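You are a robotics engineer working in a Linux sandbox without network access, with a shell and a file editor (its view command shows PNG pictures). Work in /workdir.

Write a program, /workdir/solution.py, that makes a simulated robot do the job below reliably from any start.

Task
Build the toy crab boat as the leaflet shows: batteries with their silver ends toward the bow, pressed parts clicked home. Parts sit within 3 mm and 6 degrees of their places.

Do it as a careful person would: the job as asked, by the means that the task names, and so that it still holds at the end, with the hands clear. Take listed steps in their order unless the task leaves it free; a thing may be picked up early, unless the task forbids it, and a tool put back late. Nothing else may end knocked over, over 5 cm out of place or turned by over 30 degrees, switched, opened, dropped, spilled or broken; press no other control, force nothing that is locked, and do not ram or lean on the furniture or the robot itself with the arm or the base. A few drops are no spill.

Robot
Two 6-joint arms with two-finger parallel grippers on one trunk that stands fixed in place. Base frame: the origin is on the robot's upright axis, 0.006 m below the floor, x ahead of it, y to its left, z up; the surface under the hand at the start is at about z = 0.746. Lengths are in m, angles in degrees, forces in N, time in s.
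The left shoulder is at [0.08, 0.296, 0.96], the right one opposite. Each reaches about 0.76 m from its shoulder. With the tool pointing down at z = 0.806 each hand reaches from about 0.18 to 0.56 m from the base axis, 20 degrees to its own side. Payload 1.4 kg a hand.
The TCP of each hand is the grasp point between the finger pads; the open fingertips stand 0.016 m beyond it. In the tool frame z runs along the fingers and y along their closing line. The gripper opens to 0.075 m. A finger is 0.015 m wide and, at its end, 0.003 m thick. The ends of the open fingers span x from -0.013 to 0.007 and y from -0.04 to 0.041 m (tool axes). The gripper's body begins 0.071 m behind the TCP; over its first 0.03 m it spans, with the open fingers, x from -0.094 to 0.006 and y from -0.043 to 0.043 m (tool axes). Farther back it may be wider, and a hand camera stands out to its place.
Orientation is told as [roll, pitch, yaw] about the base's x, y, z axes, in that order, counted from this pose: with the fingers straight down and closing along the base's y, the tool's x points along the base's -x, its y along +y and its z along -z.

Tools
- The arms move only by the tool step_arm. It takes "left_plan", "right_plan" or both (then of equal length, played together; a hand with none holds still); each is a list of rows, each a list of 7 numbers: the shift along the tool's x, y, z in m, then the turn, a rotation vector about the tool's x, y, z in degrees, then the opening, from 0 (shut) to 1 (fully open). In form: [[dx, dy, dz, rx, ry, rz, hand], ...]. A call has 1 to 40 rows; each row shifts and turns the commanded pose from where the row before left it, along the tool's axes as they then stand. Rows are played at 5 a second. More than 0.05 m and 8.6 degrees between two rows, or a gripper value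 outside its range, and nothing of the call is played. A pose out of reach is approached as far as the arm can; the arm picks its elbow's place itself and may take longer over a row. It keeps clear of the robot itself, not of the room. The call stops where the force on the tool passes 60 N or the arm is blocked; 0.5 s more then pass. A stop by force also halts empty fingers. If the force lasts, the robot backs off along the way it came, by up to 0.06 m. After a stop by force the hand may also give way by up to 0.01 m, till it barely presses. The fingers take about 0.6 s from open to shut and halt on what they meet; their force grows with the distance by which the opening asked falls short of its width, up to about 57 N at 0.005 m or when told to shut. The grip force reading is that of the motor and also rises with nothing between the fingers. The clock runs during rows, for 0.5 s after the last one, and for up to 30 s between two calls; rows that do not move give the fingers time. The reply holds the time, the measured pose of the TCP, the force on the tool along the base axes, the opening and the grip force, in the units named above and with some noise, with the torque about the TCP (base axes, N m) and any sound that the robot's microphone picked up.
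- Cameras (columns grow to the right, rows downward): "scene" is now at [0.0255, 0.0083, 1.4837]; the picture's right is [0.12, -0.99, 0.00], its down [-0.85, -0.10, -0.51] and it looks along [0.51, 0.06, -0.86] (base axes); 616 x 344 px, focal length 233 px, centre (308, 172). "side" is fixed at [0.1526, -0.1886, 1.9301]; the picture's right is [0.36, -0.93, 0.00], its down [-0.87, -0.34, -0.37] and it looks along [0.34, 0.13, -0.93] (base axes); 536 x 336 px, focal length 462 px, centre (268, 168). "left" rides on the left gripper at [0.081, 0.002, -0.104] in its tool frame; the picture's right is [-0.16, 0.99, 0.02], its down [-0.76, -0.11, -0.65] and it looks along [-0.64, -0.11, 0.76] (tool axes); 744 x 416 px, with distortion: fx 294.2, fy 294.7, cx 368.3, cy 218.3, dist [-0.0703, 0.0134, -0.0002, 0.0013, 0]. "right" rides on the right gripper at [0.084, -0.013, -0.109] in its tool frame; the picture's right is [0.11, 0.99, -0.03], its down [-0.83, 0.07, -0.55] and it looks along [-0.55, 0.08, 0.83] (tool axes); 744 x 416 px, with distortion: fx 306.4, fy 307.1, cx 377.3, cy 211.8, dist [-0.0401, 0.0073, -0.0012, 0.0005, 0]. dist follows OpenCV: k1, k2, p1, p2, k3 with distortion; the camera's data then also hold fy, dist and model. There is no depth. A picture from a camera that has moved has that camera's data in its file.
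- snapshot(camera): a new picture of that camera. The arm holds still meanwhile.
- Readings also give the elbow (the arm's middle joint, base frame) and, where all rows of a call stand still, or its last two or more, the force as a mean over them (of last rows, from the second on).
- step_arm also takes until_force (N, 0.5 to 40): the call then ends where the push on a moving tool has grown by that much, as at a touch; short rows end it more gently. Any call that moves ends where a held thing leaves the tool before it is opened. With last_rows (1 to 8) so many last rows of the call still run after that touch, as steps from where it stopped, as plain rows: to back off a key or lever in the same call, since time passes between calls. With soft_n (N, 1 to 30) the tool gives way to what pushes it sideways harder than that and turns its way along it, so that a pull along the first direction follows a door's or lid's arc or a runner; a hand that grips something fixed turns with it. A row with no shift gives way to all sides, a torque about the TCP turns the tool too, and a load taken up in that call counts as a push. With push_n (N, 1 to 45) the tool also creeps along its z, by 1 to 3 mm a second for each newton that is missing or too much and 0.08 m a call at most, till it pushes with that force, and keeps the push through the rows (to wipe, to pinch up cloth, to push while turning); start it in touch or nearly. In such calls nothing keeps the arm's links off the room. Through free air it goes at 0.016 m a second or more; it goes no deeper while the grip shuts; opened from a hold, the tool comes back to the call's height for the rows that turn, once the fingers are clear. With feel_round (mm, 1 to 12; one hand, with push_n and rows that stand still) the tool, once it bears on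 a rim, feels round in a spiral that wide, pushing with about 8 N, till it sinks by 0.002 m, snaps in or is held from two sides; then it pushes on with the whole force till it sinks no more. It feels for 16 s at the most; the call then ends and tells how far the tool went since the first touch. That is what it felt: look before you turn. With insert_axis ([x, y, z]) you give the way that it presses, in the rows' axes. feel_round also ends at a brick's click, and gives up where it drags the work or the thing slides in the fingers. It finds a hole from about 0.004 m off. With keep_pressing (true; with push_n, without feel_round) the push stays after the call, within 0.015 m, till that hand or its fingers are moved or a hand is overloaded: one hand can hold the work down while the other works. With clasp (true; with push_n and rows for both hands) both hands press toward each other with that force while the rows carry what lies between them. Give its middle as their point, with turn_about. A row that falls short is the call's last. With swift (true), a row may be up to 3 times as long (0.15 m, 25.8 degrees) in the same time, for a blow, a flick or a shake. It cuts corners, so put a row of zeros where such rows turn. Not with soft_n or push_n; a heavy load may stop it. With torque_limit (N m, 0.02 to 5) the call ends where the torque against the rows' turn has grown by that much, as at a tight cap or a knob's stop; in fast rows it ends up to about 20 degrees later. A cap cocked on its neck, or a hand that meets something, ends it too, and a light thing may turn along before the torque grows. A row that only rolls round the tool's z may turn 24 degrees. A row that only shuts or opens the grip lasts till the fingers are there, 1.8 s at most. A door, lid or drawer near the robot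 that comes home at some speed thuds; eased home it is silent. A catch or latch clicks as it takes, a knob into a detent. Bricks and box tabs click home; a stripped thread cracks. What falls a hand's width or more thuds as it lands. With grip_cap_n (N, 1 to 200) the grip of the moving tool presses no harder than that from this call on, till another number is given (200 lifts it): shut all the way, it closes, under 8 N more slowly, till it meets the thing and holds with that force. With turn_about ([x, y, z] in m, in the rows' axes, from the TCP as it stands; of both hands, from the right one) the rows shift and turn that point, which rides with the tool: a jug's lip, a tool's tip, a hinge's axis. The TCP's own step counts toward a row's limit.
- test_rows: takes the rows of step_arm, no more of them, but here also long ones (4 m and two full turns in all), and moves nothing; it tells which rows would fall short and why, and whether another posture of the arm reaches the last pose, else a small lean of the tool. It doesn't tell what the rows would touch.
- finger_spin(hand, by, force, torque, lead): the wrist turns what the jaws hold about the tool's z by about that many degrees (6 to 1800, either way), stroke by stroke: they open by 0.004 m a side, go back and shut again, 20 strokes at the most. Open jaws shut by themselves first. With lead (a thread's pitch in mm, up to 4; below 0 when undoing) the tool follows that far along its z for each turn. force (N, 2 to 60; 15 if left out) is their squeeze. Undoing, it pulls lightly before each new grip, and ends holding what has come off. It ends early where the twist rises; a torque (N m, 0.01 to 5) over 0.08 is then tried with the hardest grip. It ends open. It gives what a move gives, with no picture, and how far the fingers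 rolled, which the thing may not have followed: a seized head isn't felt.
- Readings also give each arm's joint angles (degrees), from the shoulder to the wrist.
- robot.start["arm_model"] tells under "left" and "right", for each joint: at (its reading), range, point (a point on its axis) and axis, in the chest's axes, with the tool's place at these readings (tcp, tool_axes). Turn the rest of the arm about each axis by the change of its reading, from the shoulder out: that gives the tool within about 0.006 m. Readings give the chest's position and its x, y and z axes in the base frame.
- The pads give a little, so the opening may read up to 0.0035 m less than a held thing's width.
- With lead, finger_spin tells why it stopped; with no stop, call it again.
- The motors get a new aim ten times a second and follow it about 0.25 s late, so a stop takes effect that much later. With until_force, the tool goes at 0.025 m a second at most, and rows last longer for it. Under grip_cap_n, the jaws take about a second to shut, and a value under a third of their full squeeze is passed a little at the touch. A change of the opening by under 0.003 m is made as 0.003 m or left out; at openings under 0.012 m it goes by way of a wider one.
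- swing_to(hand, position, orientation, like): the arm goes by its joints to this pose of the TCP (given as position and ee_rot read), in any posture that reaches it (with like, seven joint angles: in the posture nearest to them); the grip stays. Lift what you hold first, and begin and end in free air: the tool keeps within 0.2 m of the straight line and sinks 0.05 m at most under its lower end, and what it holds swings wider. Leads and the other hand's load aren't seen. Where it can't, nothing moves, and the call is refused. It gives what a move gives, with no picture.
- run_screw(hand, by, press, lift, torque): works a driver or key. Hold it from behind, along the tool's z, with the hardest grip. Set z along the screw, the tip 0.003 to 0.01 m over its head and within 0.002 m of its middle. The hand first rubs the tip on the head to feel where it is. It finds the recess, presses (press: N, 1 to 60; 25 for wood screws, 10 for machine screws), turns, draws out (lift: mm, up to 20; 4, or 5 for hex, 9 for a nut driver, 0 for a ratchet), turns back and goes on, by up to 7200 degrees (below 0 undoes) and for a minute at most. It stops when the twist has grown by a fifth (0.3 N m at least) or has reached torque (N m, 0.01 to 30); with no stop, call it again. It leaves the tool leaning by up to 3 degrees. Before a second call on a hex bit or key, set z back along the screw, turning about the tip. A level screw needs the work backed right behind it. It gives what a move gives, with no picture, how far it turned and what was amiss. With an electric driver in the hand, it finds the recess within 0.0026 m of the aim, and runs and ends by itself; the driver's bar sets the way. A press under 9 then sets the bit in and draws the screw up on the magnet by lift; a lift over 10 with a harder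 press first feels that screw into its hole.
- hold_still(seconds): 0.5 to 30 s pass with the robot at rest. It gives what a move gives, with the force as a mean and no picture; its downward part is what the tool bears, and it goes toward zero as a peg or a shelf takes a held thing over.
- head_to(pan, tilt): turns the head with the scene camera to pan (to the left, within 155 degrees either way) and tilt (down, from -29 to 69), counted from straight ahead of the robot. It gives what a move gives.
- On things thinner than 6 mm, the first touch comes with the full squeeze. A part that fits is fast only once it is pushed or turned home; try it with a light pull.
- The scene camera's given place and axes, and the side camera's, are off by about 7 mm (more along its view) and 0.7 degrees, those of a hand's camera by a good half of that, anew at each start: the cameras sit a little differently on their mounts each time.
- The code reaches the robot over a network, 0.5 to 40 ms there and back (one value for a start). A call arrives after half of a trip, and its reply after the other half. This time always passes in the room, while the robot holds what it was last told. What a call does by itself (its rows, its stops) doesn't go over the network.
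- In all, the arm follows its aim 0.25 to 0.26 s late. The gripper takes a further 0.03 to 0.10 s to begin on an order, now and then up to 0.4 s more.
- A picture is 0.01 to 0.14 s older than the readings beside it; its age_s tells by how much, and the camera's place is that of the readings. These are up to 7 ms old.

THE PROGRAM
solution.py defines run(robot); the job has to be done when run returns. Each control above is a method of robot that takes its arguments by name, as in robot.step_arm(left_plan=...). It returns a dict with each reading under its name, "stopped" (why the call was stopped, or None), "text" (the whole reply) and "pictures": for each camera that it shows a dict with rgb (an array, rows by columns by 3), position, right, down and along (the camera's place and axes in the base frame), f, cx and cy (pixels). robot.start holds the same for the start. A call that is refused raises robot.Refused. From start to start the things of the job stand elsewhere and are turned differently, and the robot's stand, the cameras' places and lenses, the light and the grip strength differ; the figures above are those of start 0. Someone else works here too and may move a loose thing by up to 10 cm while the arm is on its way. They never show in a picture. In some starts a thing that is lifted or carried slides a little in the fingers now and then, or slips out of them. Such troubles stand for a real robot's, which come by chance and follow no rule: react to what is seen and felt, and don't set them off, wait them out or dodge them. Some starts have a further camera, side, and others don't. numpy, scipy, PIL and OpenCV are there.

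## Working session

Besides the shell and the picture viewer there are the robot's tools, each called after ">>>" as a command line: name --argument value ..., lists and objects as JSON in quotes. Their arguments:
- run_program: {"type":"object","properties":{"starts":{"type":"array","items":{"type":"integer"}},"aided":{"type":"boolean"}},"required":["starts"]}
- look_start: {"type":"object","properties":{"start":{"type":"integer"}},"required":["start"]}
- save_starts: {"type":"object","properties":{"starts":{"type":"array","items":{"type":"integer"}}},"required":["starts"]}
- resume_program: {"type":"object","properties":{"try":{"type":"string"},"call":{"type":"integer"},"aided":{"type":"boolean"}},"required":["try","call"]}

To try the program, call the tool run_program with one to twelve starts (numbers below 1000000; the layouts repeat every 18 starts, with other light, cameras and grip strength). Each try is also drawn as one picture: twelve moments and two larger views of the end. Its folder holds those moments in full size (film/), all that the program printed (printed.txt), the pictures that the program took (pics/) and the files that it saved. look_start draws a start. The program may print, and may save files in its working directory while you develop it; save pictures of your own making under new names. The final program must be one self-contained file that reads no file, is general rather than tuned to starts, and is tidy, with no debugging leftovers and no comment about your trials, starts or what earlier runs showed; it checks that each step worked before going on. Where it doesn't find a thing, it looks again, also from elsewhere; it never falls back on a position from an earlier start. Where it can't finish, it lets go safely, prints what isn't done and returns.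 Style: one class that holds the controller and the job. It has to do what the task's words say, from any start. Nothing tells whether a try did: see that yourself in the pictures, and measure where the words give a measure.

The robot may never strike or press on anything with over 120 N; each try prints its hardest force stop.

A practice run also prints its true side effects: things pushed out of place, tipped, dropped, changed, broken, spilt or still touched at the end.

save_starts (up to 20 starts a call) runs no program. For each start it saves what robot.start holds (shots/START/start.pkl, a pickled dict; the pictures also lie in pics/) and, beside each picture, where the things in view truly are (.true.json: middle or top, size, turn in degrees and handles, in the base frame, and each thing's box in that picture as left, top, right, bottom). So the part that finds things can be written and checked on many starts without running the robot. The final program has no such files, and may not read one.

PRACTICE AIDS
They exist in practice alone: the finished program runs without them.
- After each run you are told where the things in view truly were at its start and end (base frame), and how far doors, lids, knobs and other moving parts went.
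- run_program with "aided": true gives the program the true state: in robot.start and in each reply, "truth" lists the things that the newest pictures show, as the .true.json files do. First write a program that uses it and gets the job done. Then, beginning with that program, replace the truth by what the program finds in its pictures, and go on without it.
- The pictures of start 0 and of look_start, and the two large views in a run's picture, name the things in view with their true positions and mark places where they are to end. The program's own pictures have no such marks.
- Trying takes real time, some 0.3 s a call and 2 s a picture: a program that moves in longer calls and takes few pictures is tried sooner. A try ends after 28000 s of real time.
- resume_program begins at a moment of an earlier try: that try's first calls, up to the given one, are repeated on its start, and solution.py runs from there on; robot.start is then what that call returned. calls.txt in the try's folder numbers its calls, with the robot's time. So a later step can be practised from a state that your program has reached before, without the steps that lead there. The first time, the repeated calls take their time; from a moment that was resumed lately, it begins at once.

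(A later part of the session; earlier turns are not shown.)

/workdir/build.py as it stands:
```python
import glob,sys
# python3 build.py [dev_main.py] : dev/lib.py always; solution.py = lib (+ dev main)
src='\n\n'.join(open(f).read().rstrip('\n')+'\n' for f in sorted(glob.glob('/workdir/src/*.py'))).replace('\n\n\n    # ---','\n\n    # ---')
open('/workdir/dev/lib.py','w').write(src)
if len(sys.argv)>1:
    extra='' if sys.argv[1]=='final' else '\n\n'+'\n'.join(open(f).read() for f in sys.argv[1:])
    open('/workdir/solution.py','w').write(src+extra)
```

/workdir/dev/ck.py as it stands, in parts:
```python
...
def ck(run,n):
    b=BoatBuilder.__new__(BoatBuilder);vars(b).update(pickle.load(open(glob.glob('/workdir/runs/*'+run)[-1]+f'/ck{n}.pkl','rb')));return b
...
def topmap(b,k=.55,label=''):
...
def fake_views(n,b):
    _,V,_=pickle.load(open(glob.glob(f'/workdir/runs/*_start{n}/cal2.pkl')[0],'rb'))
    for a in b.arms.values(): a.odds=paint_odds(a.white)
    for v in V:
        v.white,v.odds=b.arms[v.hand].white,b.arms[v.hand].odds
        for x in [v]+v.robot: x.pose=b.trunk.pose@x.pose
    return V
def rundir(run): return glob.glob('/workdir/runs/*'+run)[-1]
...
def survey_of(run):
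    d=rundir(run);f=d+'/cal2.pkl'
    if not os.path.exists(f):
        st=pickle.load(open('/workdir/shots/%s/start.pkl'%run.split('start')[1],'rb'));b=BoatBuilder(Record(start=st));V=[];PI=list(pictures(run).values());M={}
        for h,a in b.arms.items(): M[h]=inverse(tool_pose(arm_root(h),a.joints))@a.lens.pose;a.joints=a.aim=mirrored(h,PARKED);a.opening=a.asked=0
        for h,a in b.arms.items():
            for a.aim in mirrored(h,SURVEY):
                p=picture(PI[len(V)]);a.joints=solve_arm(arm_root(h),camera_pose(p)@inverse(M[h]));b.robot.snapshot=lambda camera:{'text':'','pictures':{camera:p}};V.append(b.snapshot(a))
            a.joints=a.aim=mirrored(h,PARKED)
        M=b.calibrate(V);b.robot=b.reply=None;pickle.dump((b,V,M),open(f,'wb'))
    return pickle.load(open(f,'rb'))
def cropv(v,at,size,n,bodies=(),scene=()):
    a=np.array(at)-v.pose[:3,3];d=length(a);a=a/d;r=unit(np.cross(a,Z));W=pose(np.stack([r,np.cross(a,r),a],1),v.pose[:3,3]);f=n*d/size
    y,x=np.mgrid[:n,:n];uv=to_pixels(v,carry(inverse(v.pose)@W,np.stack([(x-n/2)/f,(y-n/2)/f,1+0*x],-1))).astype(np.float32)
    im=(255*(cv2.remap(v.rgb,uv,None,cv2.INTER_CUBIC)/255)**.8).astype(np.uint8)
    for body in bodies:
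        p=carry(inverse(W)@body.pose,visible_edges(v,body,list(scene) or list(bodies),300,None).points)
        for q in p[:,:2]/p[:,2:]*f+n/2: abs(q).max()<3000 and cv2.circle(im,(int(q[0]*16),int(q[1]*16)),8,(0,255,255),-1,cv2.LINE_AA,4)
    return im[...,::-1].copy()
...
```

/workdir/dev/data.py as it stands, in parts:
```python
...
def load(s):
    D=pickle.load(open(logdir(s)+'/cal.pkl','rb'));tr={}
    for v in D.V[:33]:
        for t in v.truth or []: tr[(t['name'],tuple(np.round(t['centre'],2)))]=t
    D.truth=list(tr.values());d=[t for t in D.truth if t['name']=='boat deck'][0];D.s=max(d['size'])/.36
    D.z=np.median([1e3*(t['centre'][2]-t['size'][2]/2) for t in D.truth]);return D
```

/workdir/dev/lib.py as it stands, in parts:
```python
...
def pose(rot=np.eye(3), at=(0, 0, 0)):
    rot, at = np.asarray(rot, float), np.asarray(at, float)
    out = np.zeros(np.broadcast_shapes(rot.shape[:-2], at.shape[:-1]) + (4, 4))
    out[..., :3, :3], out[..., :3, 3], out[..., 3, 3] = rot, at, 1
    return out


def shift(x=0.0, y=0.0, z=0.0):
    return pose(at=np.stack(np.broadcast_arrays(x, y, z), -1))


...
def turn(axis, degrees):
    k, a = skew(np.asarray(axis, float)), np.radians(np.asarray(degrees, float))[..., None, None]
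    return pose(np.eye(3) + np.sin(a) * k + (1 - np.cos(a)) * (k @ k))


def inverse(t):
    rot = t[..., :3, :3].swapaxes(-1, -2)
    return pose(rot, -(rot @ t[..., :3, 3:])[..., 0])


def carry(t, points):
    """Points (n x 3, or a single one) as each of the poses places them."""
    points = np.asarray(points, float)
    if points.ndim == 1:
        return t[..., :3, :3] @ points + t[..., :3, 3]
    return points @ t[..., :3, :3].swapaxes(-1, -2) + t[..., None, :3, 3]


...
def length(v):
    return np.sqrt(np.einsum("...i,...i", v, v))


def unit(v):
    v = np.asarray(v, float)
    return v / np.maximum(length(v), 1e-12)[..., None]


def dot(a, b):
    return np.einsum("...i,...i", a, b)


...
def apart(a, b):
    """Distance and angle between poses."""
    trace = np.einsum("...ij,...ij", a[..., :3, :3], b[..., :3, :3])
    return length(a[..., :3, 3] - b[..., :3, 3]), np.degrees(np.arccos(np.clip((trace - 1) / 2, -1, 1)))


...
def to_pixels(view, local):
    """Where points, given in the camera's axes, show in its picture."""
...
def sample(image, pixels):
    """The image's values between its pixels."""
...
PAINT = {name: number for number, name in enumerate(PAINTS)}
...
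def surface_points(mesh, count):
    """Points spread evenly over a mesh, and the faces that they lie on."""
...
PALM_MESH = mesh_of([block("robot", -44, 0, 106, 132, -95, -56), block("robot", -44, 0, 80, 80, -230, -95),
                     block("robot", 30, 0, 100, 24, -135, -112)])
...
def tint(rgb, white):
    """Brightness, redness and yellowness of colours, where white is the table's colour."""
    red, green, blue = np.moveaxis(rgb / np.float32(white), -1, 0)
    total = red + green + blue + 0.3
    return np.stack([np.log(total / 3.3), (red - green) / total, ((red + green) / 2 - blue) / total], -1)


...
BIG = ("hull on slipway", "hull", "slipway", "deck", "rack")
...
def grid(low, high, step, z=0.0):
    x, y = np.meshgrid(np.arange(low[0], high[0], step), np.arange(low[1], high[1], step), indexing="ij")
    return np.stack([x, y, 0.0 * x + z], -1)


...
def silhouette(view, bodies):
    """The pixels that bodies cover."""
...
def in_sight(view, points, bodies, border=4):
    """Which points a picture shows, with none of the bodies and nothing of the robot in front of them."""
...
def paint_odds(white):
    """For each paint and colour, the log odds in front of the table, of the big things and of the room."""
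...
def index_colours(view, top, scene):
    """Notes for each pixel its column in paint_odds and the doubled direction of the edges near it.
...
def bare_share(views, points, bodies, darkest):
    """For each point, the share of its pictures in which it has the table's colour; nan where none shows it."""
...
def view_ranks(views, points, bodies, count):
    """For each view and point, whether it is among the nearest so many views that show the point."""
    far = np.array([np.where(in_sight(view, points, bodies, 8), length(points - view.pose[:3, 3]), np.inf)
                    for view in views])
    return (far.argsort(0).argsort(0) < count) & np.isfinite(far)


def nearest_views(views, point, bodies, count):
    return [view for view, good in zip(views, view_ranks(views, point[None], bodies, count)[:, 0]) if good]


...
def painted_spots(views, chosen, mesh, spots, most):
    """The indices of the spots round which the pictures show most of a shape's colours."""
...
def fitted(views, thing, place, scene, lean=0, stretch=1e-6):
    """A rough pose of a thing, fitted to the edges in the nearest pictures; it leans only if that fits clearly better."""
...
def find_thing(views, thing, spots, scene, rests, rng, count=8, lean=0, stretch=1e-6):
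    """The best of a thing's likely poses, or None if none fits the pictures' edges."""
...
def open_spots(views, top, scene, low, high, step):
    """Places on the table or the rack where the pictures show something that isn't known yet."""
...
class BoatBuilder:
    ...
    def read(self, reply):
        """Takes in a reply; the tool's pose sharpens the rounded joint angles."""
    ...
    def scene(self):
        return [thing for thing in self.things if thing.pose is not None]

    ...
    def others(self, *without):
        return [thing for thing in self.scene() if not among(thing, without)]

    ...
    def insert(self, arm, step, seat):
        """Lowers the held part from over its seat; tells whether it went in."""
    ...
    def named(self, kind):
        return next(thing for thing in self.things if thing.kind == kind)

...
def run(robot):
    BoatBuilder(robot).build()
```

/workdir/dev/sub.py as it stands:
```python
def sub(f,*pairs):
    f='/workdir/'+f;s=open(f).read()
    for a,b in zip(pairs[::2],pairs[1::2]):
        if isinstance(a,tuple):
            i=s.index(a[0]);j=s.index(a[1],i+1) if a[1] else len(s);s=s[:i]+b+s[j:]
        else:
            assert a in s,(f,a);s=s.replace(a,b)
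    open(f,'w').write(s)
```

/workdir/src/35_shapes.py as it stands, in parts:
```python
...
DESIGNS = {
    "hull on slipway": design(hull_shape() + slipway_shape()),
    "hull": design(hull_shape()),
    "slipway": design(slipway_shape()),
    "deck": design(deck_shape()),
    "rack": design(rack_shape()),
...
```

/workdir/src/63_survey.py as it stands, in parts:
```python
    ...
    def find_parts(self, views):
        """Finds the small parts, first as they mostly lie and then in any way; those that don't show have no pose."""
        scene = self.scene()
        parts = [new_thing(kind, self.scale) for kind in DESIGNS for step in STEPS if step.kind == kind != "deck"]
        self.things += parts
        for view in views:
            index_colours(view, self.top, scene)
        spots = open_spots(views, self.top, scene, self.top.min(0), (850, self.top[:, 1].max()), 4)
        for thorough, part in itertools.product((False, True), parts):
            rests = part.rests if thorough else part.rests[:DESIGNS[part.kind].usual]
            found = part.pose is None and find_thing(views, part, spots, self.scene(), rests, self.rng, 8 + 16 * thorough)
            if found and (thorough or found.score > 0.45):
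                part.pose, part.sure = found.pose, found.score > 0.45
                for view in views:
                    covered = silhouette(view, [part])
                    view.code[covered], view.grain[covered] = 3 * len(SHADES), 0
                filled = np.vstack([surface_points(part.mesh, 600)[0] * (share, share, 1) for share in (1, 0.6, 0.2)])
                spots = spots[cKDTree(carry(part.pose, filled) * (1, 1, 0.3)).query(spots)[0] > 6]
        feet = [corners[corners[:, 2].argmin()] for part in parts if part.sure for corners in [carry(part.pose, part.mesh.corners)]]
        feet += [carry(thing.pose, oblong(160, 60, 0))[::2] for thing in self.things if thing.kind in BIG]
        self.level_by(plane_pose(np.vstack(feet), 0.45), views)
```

View /workdir/dev/v.png

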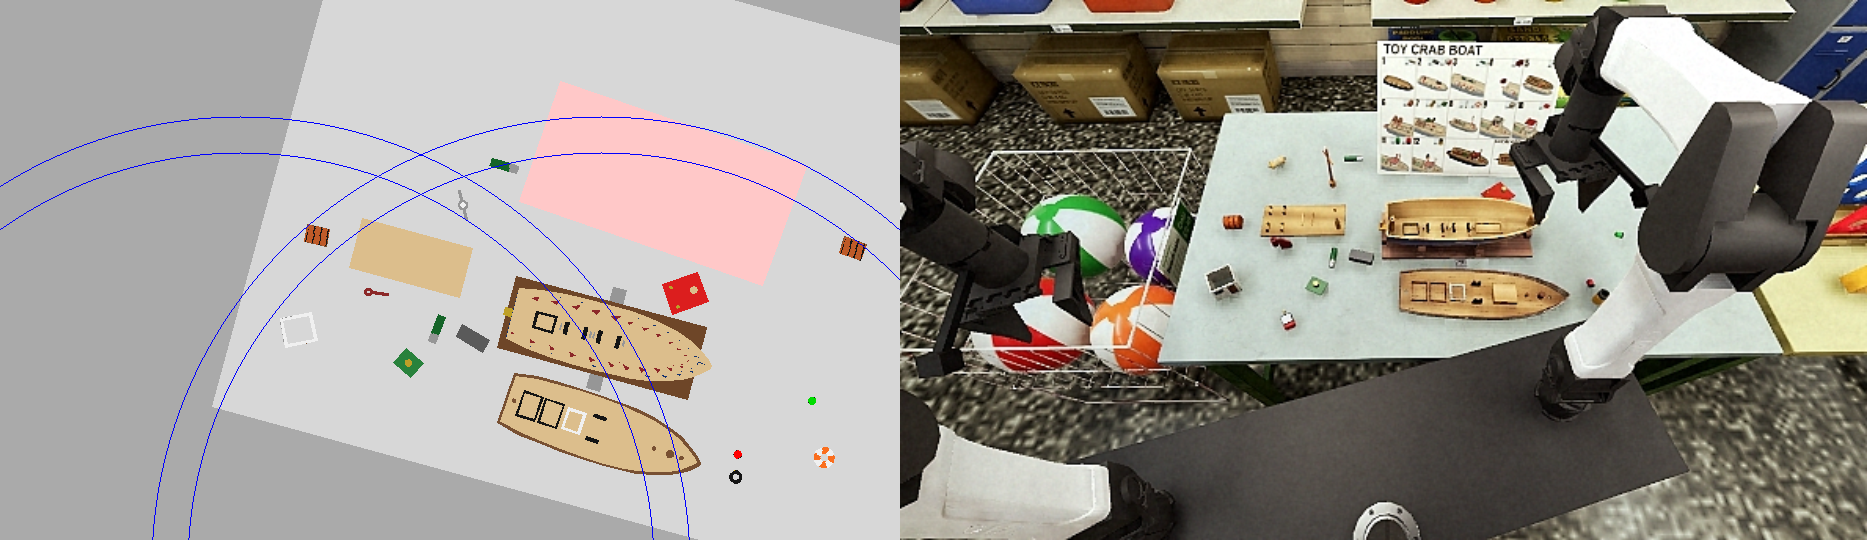

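```bash
cd /workdir && sed -n 1,42p src/40_edges.py; grep -n "^PAINTS" -A28 src/30_mesh.py; sed -n '/^def index_colours/,$p' src/45_find.py; sed -n '/^def paint_odds/,/^def /p;/^def table_white/,/^def /p' src/4*.py
```

```text
# ---------------------------------------------------------------- fitting shapes to pictures

# The room's light, and that light as the boat's wood throws it back.
LIGHTS = np.array([(1, 1, 1), (.8, .74, .68), (.6, .52, .42), (.45, .33, .2)])


def tint(rgb, white):
    """Brightness, redness and yellowness of colours, where white is the table's colour."""
    red, green, blue = np.moveaxis(rgb / np.float32(white), -1, 0)
    total = red + green + blue + 0.3
    return np.stack([np.log(total / 3.3), (red - green) / total, ((red + green) / 2 - blue) / total], -1)


def paint_distance(tints, paints):
    """Squared distance of tints from paints, in units of each paint's spread."""
    hue = unit(PAINT_TABLE[:, 1:3] + 1e-6).astype(np.float32)[paints]
    off, spread = tints - PAINT_TABLE[paints, :3], PAINT_TABLE[paints, 3:]
    return ((off[..., 0] / spread[..., 0]) ** 2 + (dot(off[..., 1:], hue) / spread[..., 1]) ** 2
            + ((off[..., 1] * hue[..., 1] - off[..., 2] * hue[..., 0]) / spread[..., 2]) ** 2)


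def cast(eye, ways, bodies):
    """What rays from one point meet first: its distance, normal, paint and the body's index (-1 for none)."""
    nearness, normal = np.full(len(ways), 1e-6), np.zeros((len(ways), 3))
    paint, owner = np.zeros(len(ways), int), np.full(len(ways), -1)
    for number, body in enumerate(bodies):
        mesh, rot = body.mesh, body.pose[:3, :3]
        origin = (eye - body.pose[:3, 3]) @ rot
        toward = mesh.middle - origin
        reach = toward @ toward - mesh.radius ** 2
        rays = np.flatnonzero(ways @ (rot @ toward) > np.sqrt(reach)) if reach > 0 else np.arange(len(ways))
        if not len(rays):
            continue
        corners = mesh.corners - origin
        height = dot(mesh.normals, corners[mesh.faces[:, 0]])
        front = np.flatnonzero(height < -1e-6)
        if not len(front):
            continue
        triangles, local = corners[mesh.faces[front].T], (ways[rays] @ rot).astype(np.float32)
        near = local @ (mesh.normals[front] / height[front, None]).T.astype(np.float32)
        for side in unit(np.cross(triangles, triangles[[1, 2, 0]])).astype(np.float32):
            near *= local @ side.T <= 1e-6
3:PAINTS = {
4-    "any": (0, 0, 0, 9, 9, 9),
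5-    "robot": (0, 0, 0, 9, 9, 9),
6-    "table": (-0.18, 0.004, 0.007, 0.21, 0.02, 0.015),
7-    "wood": (-0.32, 0.078, 0.13, 0.36, 0.063, 0.015),
8-    "brown": (-0.89, 0.1, 0.109, 0.53, 0.081, 0.015),
9-    "slipway": (-0.98, 0.087, 0.129, 0.51, 0.04, 0.028),
10-    "spar": (-0.67, 0.125, 0.16, 0.34, 0.063, 0.015),
11-    "blue": (-1.04, 0.045, 0.017, 0.36, 0.044, 0.044),
12-    "oxide": (-0.88, 0.257, 0.151, 0.42, 0.097, 0.017),
13-    "black": (-1.22, 0.092, 0.115, 0.52, 0.12, 0.032),
14-    "white": (-0.0, 0.018, 0.019, 0.3, 0.038, 0.015),
15-    "shade": (-0.57, 0.02, 0.039, 0.35, 0.02, 0.015),
16-    "steel": (-0.32, 0.006, 0.004, 0.38, 0.02, 0.015),
17-    "lead": (-0.68, 0.007, 0.002, 0.43, 0.02, 0.015),
18-    "brass": (-0.53, 0.065, 0.183, 0.46, 0.083, 0.041),
19-    "red": (-0.65, 0.33, 0.175, 0.3, 0.1, 0.03),
20-    "cell": (-1.05, -0.136, 0.042, 0.42, 0.05, 0.022),
21-    "green": (-0.7, -0.116, 0.042, 0.3, 0.043, 0.019),
22-    "net": (-0.85, 0.218, 0.205, 0.38, 0.068, 0.021),
23-    "orange": (-0.34, 0.186, 0.144, 0.38, 0.19, 0.015),
24-    "yellow": (-0.59, 0.108, 0.216, 0.25, 0.05, 0.018),
25-    "rope": (-0.13, 0.033, 0.087, 0.22, 0.033, 0.015),
26-    "glass": (-1.17, -0.007, -0.004, 0.52, 0.035, 0.022),
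27-    "red lamp": (-0.66, 0.403, 0.204, 0.23, 0.098, 0.029),
28-    "green lamp": (-0.65, -0.26, 0.077, 0.29, 0.064, 0.02),
29-}
30-PAINT = {name: number for number, name in enumerate(PAINTS)}
31-PAINT_TABLE = np.array(list(PAINTS.values()), np.float32)
def index_colours(view, top, scene):
    """Notes for each pixel its column in paint_odds and the doubled direction of the edges near it.

    The robot, and the small things that are known, count for nothing."""
    big = [body for body in scene if body.kind in BIG]
    small = [body for body in scene if body.kind in DESIGNS and body.kind not in BIG]
    rows, columns = view.rgb.shape[:2]
    ways = to_rays(view, grid((1.5, 1.5), (columns, rows), 4)[..., :2].swapaxes(0, 1)) @ view.pose[:3, :3].T
    ground = view.pose[:3, 3] + ways * view.pose[2, 3] / np.maximum(-ways[:, 2:], 1e-3)
    room = cv2.resize(inside(top, ground).reshape(rows // 4, -1), (columns, rows)) < 0
    room |= silhouette(view, [body for body in scene if body.kind == "leaflet"])
    code = (view.rgb >> 2).astype(np.int32) @ np.int32([4096, 64, 1])
    code += len(SHADES) * np.where(silhouette(view, big), 1, 2 * room)
    code[silhouette(view, view.robot + small)] = code[[0, -1]] = code[:, [0, -1]] = 3 * len(SHADES)
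    slope = cv2.Sobel(view.rgb, cv2.CV_32F, 1, 0) + 1j * cv2.Sobel(view.rgb, cv2.CV_32F, 0, 1)
    grain = -(slope ** 2).sum(2) / ((abs(slope) ** 2).sum(2) + 9000) * (code < 2 * len(SHADES))
    grain = cv2.GaussianBlur(np.float32(np.dstack([grain.real, grain.imag])), None, 2)
    view.code, view.grain = code, np.int8(127 * grain)


def pixel_cells(view, local):
    rows, columns = view.code.shape
    pixels = (to_pixels(view, local) + 0.5).astype(np.int32)
    return pixels[..., 1].clip(0, rows - 1), pixels[..., 0].clip(0, columns - 1)


def paint_votes(view, local, paints):
    return view.odds[paints, view.code[pixel_cells(view, local)]]


def edge_votes(view, local, along):
    """How well the picture's edges run along the given directions, at points in the camera's axes."""
    x, y = np.moveaxis(unit(along[..., :2] * local[..., 2:] - local[..., :2] * along[..., 2:]), -1, 0)
    grain = view.grain[pixel_cells(view, local)]
    return (grain[..., 0] * (x * x - y * y) + grain[..., 1] * (2 * x * y)) / 127


def bare_share(views, points, bodies, darkest):
    """For each point, the share of its pictures in which it has the table's colour; nan where none shows it."""
    bare, total = np.zeros(len(points)), np.zeros(len(points))
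    for view in views:
        seen = in_sight(view, points, bodies)
        local = carry(inverse(view.pose), points[seen])
        tints = tint(sample(view.rgb, to_pixels(view, local)), view.white)
        bare[seen] += ((tints[:, 0] > darkest) & (length(tints[:, 1:]) < 0.035)) / length(local) ** 2
        total[seen] += 1 / length(local) ** 2
    return bare / np.where(total > 0, total, np.nan)


def find_table_top(views):
    """The corners of the table's top."""
    points = grid((100, -1000), (1000, 900), 10)
    bare = bare_share(views, points.reshape(-1, 3), [], -0.4).reshape(points.shape[:2]) > 0.7
    patches = ndimage.label(ndimage.binary_opening(bare, iterations=2))[0]
    sizes = np.bincount(patches.ravel()) * (np.arange(patches.max() + 1) > 0)
    inner = np.bincount(patches[(abs(points[..., 0] - 550) < 200) & (abs(points[..., 1] + 50) < 450)], minlength=len(sizes))
    return cv2.boxPoints(cv2.minAreaRect(np.float32(points[((sizes > 0) & (inner > 100))[patches], :2]))).astype(float)


def inside(corners, points):
    """How far points lie inside a convex outline."""
    sides = unit(np.roll(corners, -1, 0) - corners)[:, ::-1] * (-1, 1)
    sides *= np.sign(dot(sides, corners.mean(0) - corners))[:, None]
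    return (points[..., :2] @ sides.T - dot(sides, corners)).min(-1)


def ground_under(points, bodies):
    """The height of the highest surface over each point, and the index of its body."""
    heights, owners = np.zeros(len(points)), np.full(len(points), -1)
    for number, body in enumerate(bodies):
        eye = carry(body.pose, body.mesh.middle) + 4000 * Z
        ways = unit(points * (1, 1, 0) + 20 * Z - eye)
        tops = eye[2] + ways[:, 2] * cast(eye, ways, [body])[0]
        owners[tops > heights] = number
        heights = np.maximum(heights, tops)
    return heights, owners


def view_ranks(views, points, bodies, count):
    """For each view and point, whether it is among the nearest so many views that show the point."""
    far = np.array([np.where(in_sight(view, points, bodies, 8), length(points - view.pose[:3, 3]), np.inf)
                    for view in views])
    return (far.argsort(0).argsort(0) < count) & np.isfinite(far)


def nearest_views(views, point, bodies, count):
    return [view for view, good in zip(views, view_ranks(views, point[None], bodies, count)[:, 0]) if good]


def rough_score(views, chosen, mesh, poses, count):
    """How much of the pictures a shape explains by its colours and creases, for groups of poses and their views."""
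    points, faces = surface_points(mesh, count)
    a, b = mesh.corners[mesh.edges[mesh.marked].T]
    run = np.cumsum(length(b - a))
    spacing = 2 * run[-1] / count
    steps = np.arange(spacing / 2, run[-1] * (15 < mesh.radius < 90), spacing)
    edge = np.searchsorted(run, steps)
    along = unit(b - a)[edge]
    points = np.float32(np.vstack([points, b[edge] - (run[edge] - steps)[:, None] * along]))
    beside = mesh.normals[mesh.beside[mesh.marked][edge].T]
    score = np.zeros(poses.shape[:2])
    for view, groups in zip(views, chosen):
        for group in np.array_split(np.flatnonzero(groups), groups.sum() * poses.shape[1] * count // 60000 + 1):
            into = np.float32(inverse(view.pose) @ poses[group])
            local, eye = carry(into, points), -(unit(into[..., None, :3, 3]) @ into[..., :3, :3])[..., 0, :]
            colours = paint_votes(view, local[..., :count, :], mesh.paints[faces])
            edges = edge_votes(view, local[..., count:, :], along @ into[..., :3, :3].swapaxes(-1, -2))
            score[group] += dot(np.maximum(eye @ mesh.normals[faces].T, 0), colours) * mesh.areas.sum() / count
            score[group] += dot(np.maximum(eye @ beside[0].T, eye @ beside[1].T) > 0, edges) * spacing * min(mesh.radius - 8, 25)
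    return score / np.maximum(chosen.sum(0), 1)[:, None]


def painted_spots(views, chosen, mesh, spots, most):
    """The indices of the spots round which the pictures show most of a shape's colours."""
    votes = np.zeros(len(spots))
    for view, good in zip(views, chosen):
        local = carry(inverse(view.pose), spots[good] + 6 * Z)
        votes[good] += paint_votes(view, local[:, None], np.unique(mesh.paints)).max(1)
        votes[good] += length(view.grain[pixel_cells(view, local)] / 30)
    votes = np.r_[np.maximum(votes / np.maximum(chosen.sum(0), 1), 0) ** 2, 0]
    return np.argsort(-votes[cKDTree(spots).query(spots, 21, distance_upper_bound=10)[1]].sum(1))[:most]


def likely_poses(views, thing, spots, bodies, rests, rng, count, lean):
    """The poses over the spots in which the thing's colours best match the pictures, and their scores."""
    mesh, big, long = thing.mesh, thing.kind in BIG, thing.mesh.radius > 55
    chosen = view_ranks(views, spots + 10 * Z, bodies, 8 if long else 4)
    if not big:
        kept = painted_spots(views, chosen, mesh, spots, 100 * count)
        spots, chosen = spots[kept], chosen[:, kept]
    yaws, same = turn(Z, np.arange(0, 360, 10 if long else 18)), lookalikes(thing, 30)
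    poses = pose(at=spots)[:, None] @ pairs(yaws, rests)
    score = rough_score(views, chosen, mesh, poses, 120 if long else 50)
    starts = []
    for _ in range(2 * count):
        spot, way = np.unravel_index(score.argmax(), score.shape)
        starts.append((spot, way))
        rivals = sum(length(spots[other] - spots[spot]) < min(1.5 * mesh.radius, 70) for other, lying in starts
                     if lying % len(rests) == way % len(rests))
        alike = apart(poses[0, :, None], poses[0, way] @ same)[1].min(1) < 40
        alike[way % len(rests)::len(rests)] |= rivals > 4
        score[np.ix_(length(spots - spots[spot]) < min(1.5 * mesh.radius, 60), alike)] = -np.inf
    poses, chosen = poses[tuple(np.transpose(starts))], chosen[:, [spot for spot, _ in starts]]
    for size in (1, 1, 0.6, 0.4, 0.25):
        steps = rng.normal(size=(40, 6)) * size * [3 + 4 * big, 3 + 4 * big, lean / 4, *np.radians([lean, lean, 10 - 6 * long])]
        steps[0] = 0
        middles = pose(at=carry(poses, mesh.middle))
        tries = middles[:, None] @ nudge(steps) @ (inverse(middles) @ poses)[:, None]
        score = rough_score(views, chosen, mesh, tries, 500 if long else 250)
        poses, score = tries[np.arange(len(tries)), score.argmax(1)], score.max(1)
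    order = []
    for number in np.argsort(-score):
        far, turned = apart(poses[order, None] @ same @ shift(*mesh.middle), poses[number] @ shift(*mesh.middle))
        if len(order) < count and not ((far < 2 + 6 * big) & (turned < 18)).any():
            order.append(number)
    return poses[order], score[order]


def copies(views):
    return [Record(**vars(view)) for view in views]


def levelled(thing, place):
    """The pose nearest to a given one in which a thing lies as it would on a level top."""
    ups = (thing.rests[:, 2, :3] @ lookalikes(thing, 2)[:, :3, :3]).reshape(-1, 3) @ place[:3, :3].T
    middle = pose(at=carry(place, thing.mesh.middle))
    place = middle @ pose(Rotation.align_vectors([Z], [ups[ups[:, 2].argmax()]])[0].as_matrix()) @ inverse(middle) @ place
    lowest = carry(place, thing.mesh.corners)[:, 2].min()
    return shift(z=-lowest * (lowest < 3)) @ place


def fitted(views, thing, place, scene, lean=0, stretch=1e-6):
    """A rough pose of a thing, fitted to the edges in the nearest pictures; it leans only if that fits clearly better."""
    big, trial = thing.kind in BIG, Record(mesh=thing.mesh, pose=place)
    near = copies(nearest_views(views, carry(place, thing.mesh.middle) + 3 * Z, scene, 10 if big else 6))
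    raised = carry(place, thing.mesh.corners)[:, 2].min() > 2 and not big
    spread = upright_spread(place, 10 if big else 4, 3 if raised or lean or big else 1.2, max(lean, 1), 15)
    fit = fit_edges(near, scene + [trial, TABLE], [trial], [([trial], spread)] + camera_movers(near),
                    (20, 12, 6, 3) if big else (6, 3), stretch, lights=LIGHTS[:4 if raised else 1])
    score = fit.scores[0] * all(apart(body.pose, trial.pose)[0] > 10 for body in scene if body.kind == thing.kind)
    flat = lean and fitted(views, thing, levelled(thing, trial.pose), scene)
    return flat if flat and flat.score > score - 0.06 else Record(pose=trial.pose, score=score, grown=fit.grown)


def best_mimic(views, thing, found, scene, lean):
    """Of the poses in which a thing has much the same outline, the one that fits best."""
    return max([found] + [fitted(views, thing, place, scene, lean) for place in found.pose @ thing.mimics],
               key=lambda one: one.score)


def find_thing(views, thing, spots, scene, rests, rng, count=8, lean=0, stretch=1e-6):
    """The best of a thing's likely poses, or None if none fits the pictures' edges."""
    big, best, merit = thing.kind in BIG, None, 0
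    for place, rough in zip(*likely_poses(views, thing, spots, scene, rests, rng, count, lean)) if len(spots) else ():
        if rough <= 0 or merit > 0.72 * rough ** 0.2:
            break
        fit = fitted(views, thing, place, scene, lean, stretch)
        if fit.score * rough ** 0.2 > merit:
            best, merit = fit, fit.score * rough ** 0.2
    for swing in ((180, 0) if big else (0, 90, 180, 90, 15, -15)) if best else ():
        middle = pose(at=carry(best.pose, thing.mesh.middle))
        if big or best.score < 0.62:
            fit = fitted(views, thing, middle @ turn(Z, swing) @ inverse(middle) @ best.pose, scene, lean, stretch)
            best = max(best, fit, key=lambda one: one.score)
    best = best and best_mimic(views, thing, best, scene, lean)
    return best if best and best.score > 0.33 else None


def open_spots(views, top, scene, low, high, step):
    """Places on the table or the rack where the pictures show something that isn't known yet."""
    points = grid(low, high, step)
    flat = points.reshape(-1, 3)
    heights, owners = ground_under(flat, scene)
    on_rack = np.array([body.kind == "rack" for body in scene] + [False])[owners]
    usable = ((heights < 10) & ~np.array([body.kind == "deck" for body in scene] + [False])[owners] | on_rack)
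    usable &= inside(top, flat) > 0
    flat[:, 2] = np.where(on_rack, np.minimum(heights, 7), heights)
    covered = np.zeros(len(flat), bool)
    covered[usable] = bare_share(views, flat[usable] + 4 * Z, scene, -0.23) < 0.4
    covered = ndimage.binary_dilation(covered.reshape(points.shape[:2])).ravel()
    return flat[covered & usable]
def table_white(views):
    """The table's colour in one camera's pictures."""
    points = grid((330, -550), (700, 450), 15).reshape(-1, 3)
    colours = np.vstack([sample(view.rgb, to_pixels(view, carry(inverse(view.pose), points)))[in_sight(view, points, [])]
                         for view in views]).astype(float)
    return np.median(colours[colours.min(1) > 0.72 * colours.max(1)], 0)


def paint_odds(white):
def paint_odds(white):
    """For each paint and colour, the log odds in front of the table, of the big things and of the room."""
    tints = tint(SHADES, white)
    odds = np.array([np.exp(-0.5 * paint_distance(tints, number)) / np.prod(paint[3:], dtype=np.float32) + 25
                     for number, paint in enumerate(PAINTS.values())])
    kit = sum(share * odds[PAINT[name]] for name, share in
              (("wood", .6), ("slipway", .1), ("table", .1), ("brown", .1), ("blue", .05), ("black", .05)))
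    table = 12 + odds[PAINT["table"]] * (0.2 + np.exp(-0.5 * (tints[:, 0] / 0.12) ** 2))
    return np.hstack([np.log(odds / table), np.log(odds / kit),
                      np.log(odds / 100).clip(max=0.3), 0 * odds[:, :1]]).clip(-3, 3)


def index_colours(view, top, scene):
```

```bash
cd /workdir && python3 - <<'E'
import re
s=open('dev/ck.py').read()
s=s.replace("""st=pickle.load(open('/workdir/shots/%s/start.pkl'%run.split('start')[1],'rb'));""","""st=pickle.load(open('/workdir/shots/%s/start.pkl'%run.split('start')[1],'rb'));""")
E
ls shots | tr '\n' ' '; echo; ls -d runs/*/cal2.pkl | sed 's/runs\///; s/\/cal2.pkl//; s/start//' | tr '\n' ' '; df -h /workdir | tail -1; grep -n "^def motor_shape" -A8 src/35_shapes.py; grep -n "white\b" src/*.py | grep -v '"white"' | cut -c1-140 | wc -l
```

```text
0 1 10 11 12 13 14 15 16 17 18 19 2 20 21 22 23 26 27 28 29 3 31 34 35 4 41 45 49 5 53 6 7 71 8 9 
012_9 013_0 013_1 013_10 013_11 013_12 013_2 013_3 013_4 013_5 013_6 013_7 013_8 014_13 014_14 014_15 014_16 014_17 034_18 034_20 034_34 035_21 035_22 035_23 035_26 035_27 035_29 035_31 035_35 043_45 /dev/vda        252G   32G   50G  40% /
70:def motor_shape():
71-    wide, tall, radius, axle = 24.0, 17.8, 3.3, shift(z=9) @ ALONG_X
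72-    return [cushion("steel", -3.4, 20.7, wide, tall, radius), cushion("red", 11.4, 9.2, wide, tall, radius),
73-            rod("steel", 1, -22, -14, axle), rod("brass", 2.5, -26.2, -20.2, axle)]
74-
75-
76-def battery_shape():
77-    radius, end = 6.8, 24.2
78-    return [lathe(["cell", "steel"], [(radius, -end), (radius, 9.3), (radius, end)], ALONG_X)]
12
```

>>> save_starts --starts '[47,46,59,36,50,51,42,43,44]'

```text
shots/47: start.pkl, pics/000_scene.true.json, pics/000_right.true.json, pics/000_left.true.json, pics/000_side.true.json
shots/46: start.pkl, pics/000_scene.true.json, pics/000_right.true.json, pics/000_left.true.json, pics/000_side.true.json
shots/59: start.pkl, pics/000_scene.true.json, pics/000_right.true.json, pics/000_left.true.json, pics/000_side.true.json
shots/36: start.pkl, pics/000_scene.true.json, pics/000_right.true.json, pics/000_left.true.json, pics/000_side.true.json
shots/50: start.pkl, pics/000_scene.true.json, pics/000_right.true.json, pics/000_left.true.json, pics/000_side.true.json
shots/51: start.pkl, pics/000_scene.true.json, pics/000_right.true.json, pics/000_left.true.json, pics/000_side.true.json
shots/42: start.pkl, pics/000_scene.true.json, pics/000_right.true.json, pics/000_left.true.json, pics/000_side.true.json
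shots/43: start.pkl, pics/000_scene.true.json, pics/000_right.true.json, pics/000_left.true.json, pics/000_side.true.json
shots/44: start.pkl, pics/000_scene.true.json, pics/000_right.true.json, pics/000_left.true.json, pics/000_side.true.json
```

```bash
cd /workdir/dev && cat >> ck.py <<'E'
def surveyed(run):
    b=ck(run,70) if os.path.exists(rundir(run)+'/ck70.pkl') and int(run.split('start')[1])>17 else None
    _,V,_=survey_of(run)
    for a in b.arms.values(): a.odds=paint_odds(a.white)
    for v in V:
        v.white,v.odds=b.arms[v.hand].white,b.arms[v.hand].odds
        for x in [v]+v.robot: x.pose=b.trunk.pose@x.pose
    return b,V
E
cat > t44.py <<'E'
from ck import *
cv2.setNumThreads(1)
for run in sys.argv[1:]:
    b,V=surveyed(run);out=[]
    if '47' in run:
        for k,p in (('motor',shift(338,91,0)@turn(Z,-168)),('drum',shift(762,49,10.4)@turn(Z,23))):
            t=b.named(k);f=max((fitted(V,t,shift(x,y)@p@turn(Z,r),b.others(t)) for x in(-4,0,4) for y in(-4,0,4) for r in(0,90)),key=lambda f:f.score);t.pose=f.pose;t.sure=True;print(k,f.score,f.pose[:3,3])
        pickle.dump([b.named(k).pose for k in('motor','drum')],open('/tmp/p47.pkl','wb'))
    for k,p in (('motor','steel'),('battery','steel'),('ballast','lead'),('wheelhouse','shade'),('drum','rope'),('deck','wood'),('hull','wood'),('deck','white')):
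        t=b.named(k);T=[]
        if t.sure:
            pts,f=surface_points(t.mesh,3000);ok=t.mesh.paints[f]==PAINT[p];pts=carry(t.pose,pts[ok][:300]);N=t.mesh.normals[f[ok][:300]]@t.pose[:3,:3].T
            for v in V:
                s=in_sight(v,pts+N,b.scene())&(dot(N,unit(v.pose[:3,3]-pts))>.4)
                T+=list(tint(sample(v.rgb,to_pixels(v,carry(inverse(v.pose),pts))),v.white)[s]) if len(pts) else []
        out.append((np.median(T,0)[1:]*1000).round().astype(int) if T else None)
    F=[]
    for h in b.arms:
        own=[v for v in V if v.hand==h];m=cv2.erode(silhouette(own[0],[x for x in own[0].robot if x.mesh is not PALM_MESH and apart(x.pose,own[0].pose)[0]<160]).astype(np.uint8),np.ones((15,15)))>0
        c=np.mean([v.rgb[m].mean(0) for v in own],0);F.append((tint(c/c.mean()*b.arms[h].white.mean(),b.arms[h].white)[1:]*1000).round().astype(int))
    print(run[-2:],*[a.white.astype(int) for a in b.arms.values()],*out,'fing',*F,flush=True)
E
(timeout 560 python3 t44.py 052_start47 052_start46 052_start59 051_start36 > /tmp/a.txt 2>&1 &); timeout 560 python3 t44.py 051_start50 051_start51 050_start42 050_start43 050_start44 > /tmp/b.txt 2>&1; cat /tmp/a.txt /tmp/b.txt | tr -s ' '
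```

```text
motor 0.6259482504968921 [333.1 90.3 0.1]
drum 0.4047357636820538 [763.9 48.6 8.7]
47 [254 251 234] [221 234 215] [-2 4] [ 7 -3] [25 17] [49 51] [34 72] [ 68 114] [ 75 140] [82 91] fing [48 45] [22 28]
46 [218 218 206] [183 183 183] [-9 -2] [0 1] [4 5] [28 48] [23 63] [ 75 151] [ 78 127] [69 95] fing [25 35] [26 30]
59 [173 185 200] [156 177 173] None [ 2 -1] [-19 -34] [13 25] [35 79] [ 80 136] [ 85 143] [73 91] fing [22 14] [20 19]
36 [157 153 149] [152 150 159] [-13 -16] [-3 -3] [ -6 -16] [19 33] [26 71] [ 68 137] [ 82 149] [52 77] fing [24 26] [19 25]
50 [191 197 205] [184 184 183] [49 27] [2 3] [ 0 -4] [26 46] [39 92] [ 89 150] [104 176] [ 86 102] fing [32 38] [30 34]
51 [225 209 203] [207 200 203] [-9 -5] [-3 3] [ -1 -10] [25 50] [27 67] [ 81 139] [ 84 151] [79 98] fing [25 31] [19 30]
42 [213 204 212] [248 248 252] [-5 -8] [0 8] [-13 -31] [21 31] [29 83] [ 71 117] [ 76 143] [60 70] fing [18 23] [16 19]
43 [227 211 211] [205 217 202] [-1 -7] [1 4] [-14 -17] [15 33] [25 67] [ 57 122] [ 76 131] [63 94] fing [18 25] [17 27]
44 [220 238 236] [203 219 191] [-8 -8] [2 2] [-10 3] [25 45] [31 85] [ 61 121] [ 76 163] [69 97] fing [26 29] [19 28]
```

```bash
cd /workdir/dev && cat > t45.py <<'E'
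from ck import *
b,V=surveyed('052_start47');P=pickle.load(open('/tmp/p47.pkl','rb'));scene=[t for t in b.scene() if t.kind in BIG or t.kind=='leaflet']
for v in V: index_colours(v,b.top,b.scene())
spots=open_spots(V,b.top,scene,b.top.min(0),(850,b.top[:,1].max()),4);print(len(spots));ims=[]
for k,p in zip(('motor','drum'),P):
    t=b.named(k);d=length((spots-p[:3,3])[:,:2]);print(k,np.sort(d)[:8],(d<30).sum())
    g=grid(p[:2,3]-16,p[:2,3]+17,4).reshape(-1,3);print(np.sort(bare_share(V,g+4*Z,scene,-.23))[[0,5,10,20,40]]*100)
    f=find_thing(V,t,g,b.scene(),t.rests[:2],b.rng);print(f and (f.score,apart(f.pose,p)))
    for v in nearest_views(V,p[:3,3]+5*Z,scene,6): ims.append(cropv(v,p[:3,3]+5*Z,90,200));cv2.putText(ims[-1],v.hand[0]+' %d'%length(v.pose[:3,3]-p[:3,3]),(3,15),0,.5,(0,0,255),2)
ims+=[0*ims[0]]*(-len(ims)%6)
cv2.imwrite('v.png',np.vstack([np.hstack(ims[i:i+6]) for i in range(0,len(ims),6)]))
E
python3 t45.py
```

```text
9924
motor [1.6 3.  4.1 5.2 5.3 5.8 6.9 7.2] 86
[ 0.   0.   0.   9.6 43.8]
(np.float64(0.6219625255801106), (np.float64(0.05529181637046273), np.float64(0.07885574409921146)))
drum [1.2 2.8 4.  4.3 4.7 5.  5.2 6.4] 135
[0. 0. 0. 0. 0.]
(np.float64(0.4194122804139539), (np.float64(0.33519419073859386), np.float64(179.61462651149114)))
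```

```bash
cd /workdir/dev && cp v.png /tmp/v1.png && cat >> t45.py <<'E'
k=.6;im=topmap(b,k);px=lambda p:np.round(np.stack([(700-p[...,1])*k,(1000-p[...,0])*k],-1)).astype(np.int32)
for q in px(spots): cv2.circle(im,tuple(map(int,q)),1,(255,0,255),-1)
ch=view_ranks(V,spots+10*Z,b.scene(),4)
for q in px(spots[painted_spots(V,ch,b.named('motor').mesh,spots,2400)]): cv2.circle(im,tuple(map(int,q)),1,(255,0,0),-1)
a=cv2.imread('/tmp/v1.png');cv2.imwrite('v.png',np.vstack([a,np.pad(im,((0,0),(0,300),(0,0)))]))
E
python3 t45.py >/dev/null; echo done
```

```text
done
```

View /workdir/dev/v.png

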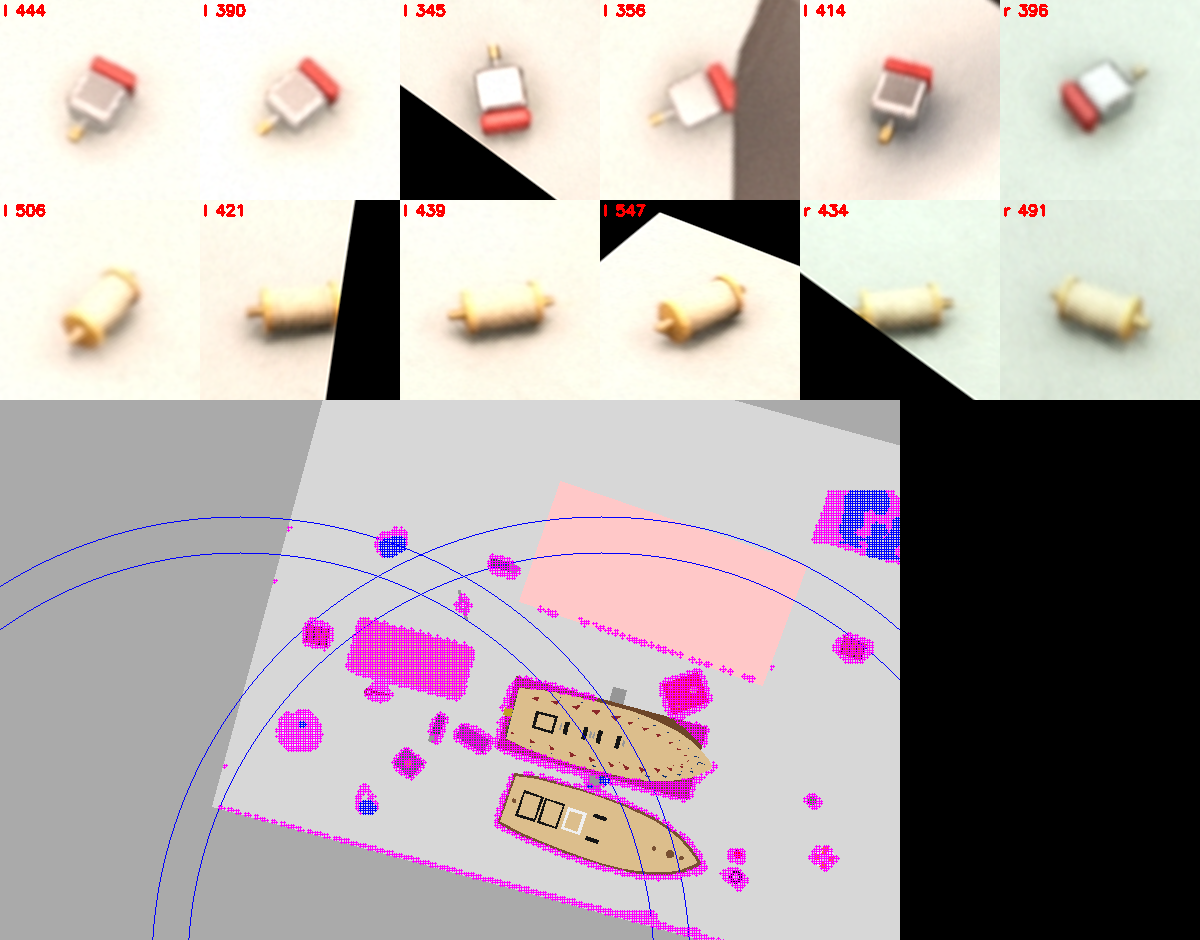

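```bash
cd /workdir/dev && ls ../runs/052_start47/insp*; cat > t46.py <<'E'
from ck import *
b=ck('052_start47',326);V,k,pl=pickle.load(open(rundir('052_start47')+'/insp334.pkl','rb'));t=b.named(k);print(k,pl)
ims=[np.hstack([cv2.resize(v.rgb[...,::-1],(536,300)),cropv(v,pl[:3,3]+5*Z,90,300,[Record(mesh=t.mesh,pose=pl)])]) for v in V]
cv2.imwrite('v.png',np.vstack(ims))
for v in V: print(v.pose[:3,3],v.white,v.rgb[200,370])
E
python3 t46.py; grep -n "^def find_leaflet" -A32 ../src/45_find.py
```

```text
../runs/052_start47/insp334.pkl
../runs/052_start47/insp352.pkl
../runs/052_start47/insp367.pkl
motor [[  -0.9   -0.3    0.2  501.5]
 [   0.3   -1.     0.  -326.9]
 [   0.2    0.1    1.    -5.9]
 [   0.     0.     0.     1. ]]
[ 540.7 -248.1  122.2] [221. 234. 215.] [104  72  59]
[ 518.7 -403.4  128.7] [221. 234. 215.] [210 224 206]
25:def find_leaflet(marks, rng):
26-    """The leaning board behind the work, as a solid wedge, from the marks of its print."""
27-    marks = marks[(abs(marks[:, 0] - 800) < 260) & (abs(marks[:, 1]) < 750) & (abs(marks[:, 2] - 170) < 160)]
28-    if len(marks) < 20:
29-        return None
30-    a, b, c = marks[rng.integers(len(marks), size=(3, 600))]
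31-    normals = unit(np.cross(b - a, c - a))
32-    on = (abs(normals @ marks.T - dot(normals, a)[:, None]) < 3) & (abs(abs(normals[:, 2:]) - 0.5) < 0.25)
33-    sheet = marks[on[on.sum(1).argmax()]]
34-    if len(sheet) < 20:
35-        return None
36-    normal = np.linalg.svd(sheet - sheet.mean(0), full_matrices=False)[2][2]
37-    normal *= np.sign(normal[2])
38-    back = -unit(normal * (1, 1, 0))
39-    place = pose(at=back * (normal @ sheet.mean(0)) / (normal @ back)) @ turn(Z, heading(back))
40-    along = np.sort(carry(inverse(place), sheet)[:, 1])
41-    along = max(np.split(along, np.flatnonzero(np.diff(along) > 70) + 1), key=len)
42-    lean = 310 * normal[2] / length(normal[:2])
43-    wedge = slab("any", [(0, 0), (lean + 30, 0), (lean + 30, 310), (lean, 310)], -along[-1] - 25, 25 - along[0], ALONG_Y)
44-    return Record(kind="leaflet", mesh=mesh_of([wedge]), pose=place, fitted=False)
45-
46-
47-def silhouette(view, bodies):
48-    """The pixels that bodies cover."""
49-    mask = np.zeros(view.rgb.shape[:2], np.uint8)
50-    for body in bodies:
51-        into = inverse(view.pose) @ body.pose
52-        corners = carry(into, body.mesh.corners)
53-        faces = body.mesh.faces
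54-        faces = faces[(dot(body.mesh.normals @ into[:3, :3].T, corners[faces[:, 0]]) < 0) & (corners[faces, 2] > 2).all(1)]
55-        for triangle in np.round(to_pixels(view, corners)).astype(np.int32)[faces]:
56-            cv2.fillConvexPoly(mask, triangle, 1)
57-    return cv2.dilate(mask, np.ones((5, 5), np.uint8)) > 0
```

```bash
cd /workdir && python3 - <<'E'
import sys;sys.path.insert(0,'dev')
from sub import sub
sub('src/63_survey.py','''        """Finds the small parts, first as they mostly lie and then in any way; those that don't show have no pose."""
''','''        """Finds the small parts: first as they mostly lie, then patch by patch in any way.

        Those that don't show have no pose."""
''','''        for thorough, part in itertools.product((False, True), parts):
            rests = part.rests if thorough else part.rests[:DESIGNS[part.kind].usual]
            found = part.pose is None and find_thing(views, part, spots, self.scene(), rests, self.rng, 8 + 16 * thorough)
            if found and''','''        spots = spots[np.min([length((spots - arm.root[:3, 3])[:, :2]) for arm in self.arms.values()], 0) < 800]
        for thorough, part in itertools.product((False, True), parts):
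            if part.pose is not None:
                continue
            rests = part.rests if thorough else part.rests[:DESIGNS[part.kind].usual]
            patches = thorough * (spots // 250) @ (100, 1, 0)
            finds = [find_thing(views, part, spots[patches == patch], self.scene(), rests, self.rng) for patch in set(patches)]
            found = max(filter(None, finds), key=lambda one: one.score, default=None)
            if found and''')
E
python3 build.py; cd dev; cat > t47.py <<'E'
from ck import *
cv2.setNumThreads(1)
for run in sys.argv[1:]:
    b,V=surveyed(run);old=b.things;b.things=[t for t in old if t.kind in BIG or t.kind=='leaflet'];t0=time.time();b.find_parts(V)
    print(run,'%.0fs'%(time.time()-t0),[(t.kind,t.sure,None if t.pose is None else t.pose[:3,3]) for t in b.things if t.kind!='leaflet' and (not t.sure or min([apart(t.pose,o.pose)[0] for o in old if o.kind==t.kind and o.pose is not None]+[99])>3)],flush=True)
E
(timeout 500 python3 t47.py 052_start46 052_start59 051_start36 > /tmp/a.txt 2>&1 &); timeout 500 python3 t47.py 052_start47 051_start50 050_start42; cat /tmp/a.txt; awk '$1>=86 && $1<=172' ../runs/052_start46/log.txt | grep -v refit | cut -c1-140; grep -n "^def slipway_shape" -A10 ../src/35_shapes.py
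```

```text
052_start47 34s [('drum', np.False_, array([764.1,  48.7,   9.3])), ('motor', np.True_, array([333.1,  90.3,   0.2])), ('red light', np.True_, array([ 234.4, -528.8,    6.4])), ('green light', np.True_, array([ 328.1, -660.2,    6.2]))]
051_start50 17s []
050_start42 18s []
052_start46 39s []
052_start59 19s []
  95  172  209  pick ballast [338.  202.2   0. ] up[-0. -0.  1.] hd-29 right c13 w57 op73 tilt 30>30 to[ 495.9 -175.9   30. ]
 100  183  216   noappr
 100  183  216  picked False op 73.2 0.0
 108  203  230    search 14 2 None
 111  212  237   search 50 3 0.68
 117  225  247  locate True [380.2 258.3   0.1] up[-0.  0.  1.] hd151
 117  225  250  pick ballast [380.2 258.3   0.1] up[-0.  0.  1.] hd151 right c19 w57 op73 tilt 42>42 to[ 495.9 -175.9   30. ]
 127  250  265  picked True op 56.7 38.2
 134  266  282  boat [-20.1   1.7   0.3]
 134  266  286  slid True 44 [0.5 0.7]
 145  285  303  settle 10 4.6
 157  297  314  settle 10 3.9
 165  304  321  settle 6 1.3
 166  306  322  inserted True [-0.2  1.4  2.  -0.5  0.  -0.7] entry 5.3
 172  312  328  misfit [ 0.5  0.4 -0.2 -0.   0.1 -0.1] 
 172  312  328 ===== ballast True
 172  312  328 ===== motor
 172  312  330  pick motor [433.4 206.7  -0. ] up[0. 0. 1.] hd3 left c20 w32 op48 tilt 20>20 to[533.4  33.4  33.4]
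33:def slipway_shape():
34-    return [block("slipway", -17.7, 0, 344.9, 129.4, 0, 8.2), block("slipway", -177.8, 0, 12.1, 66.3, 8, 22.0),
35-            *[block("steel", -10.0, y, 23.7, 26.3, 0, 3.8) for y in (-78.6, 77.6)]]
36-
37-
38-def deck_shape():
39-    top, wall = 4.2, 2.8
40-    rail = np.interp(STATIONS, (-180, -20, 50, 110, 155, 180), (11.3, 11.3, 12.3, 16.0, 19.5, 21.9))
41-    tray = [waterline(0), waterline(top), waterline(rail), waterline(rail, 1, wall, wall - 180, 176),
42-            waterline(top, 1, wall, wall - 180, 176), waterline(top, 1, wall + 1, wall - 179, 173)]
43-    long, wide, frame, high = 35.3, 45.2, 2.2, 9.6
```

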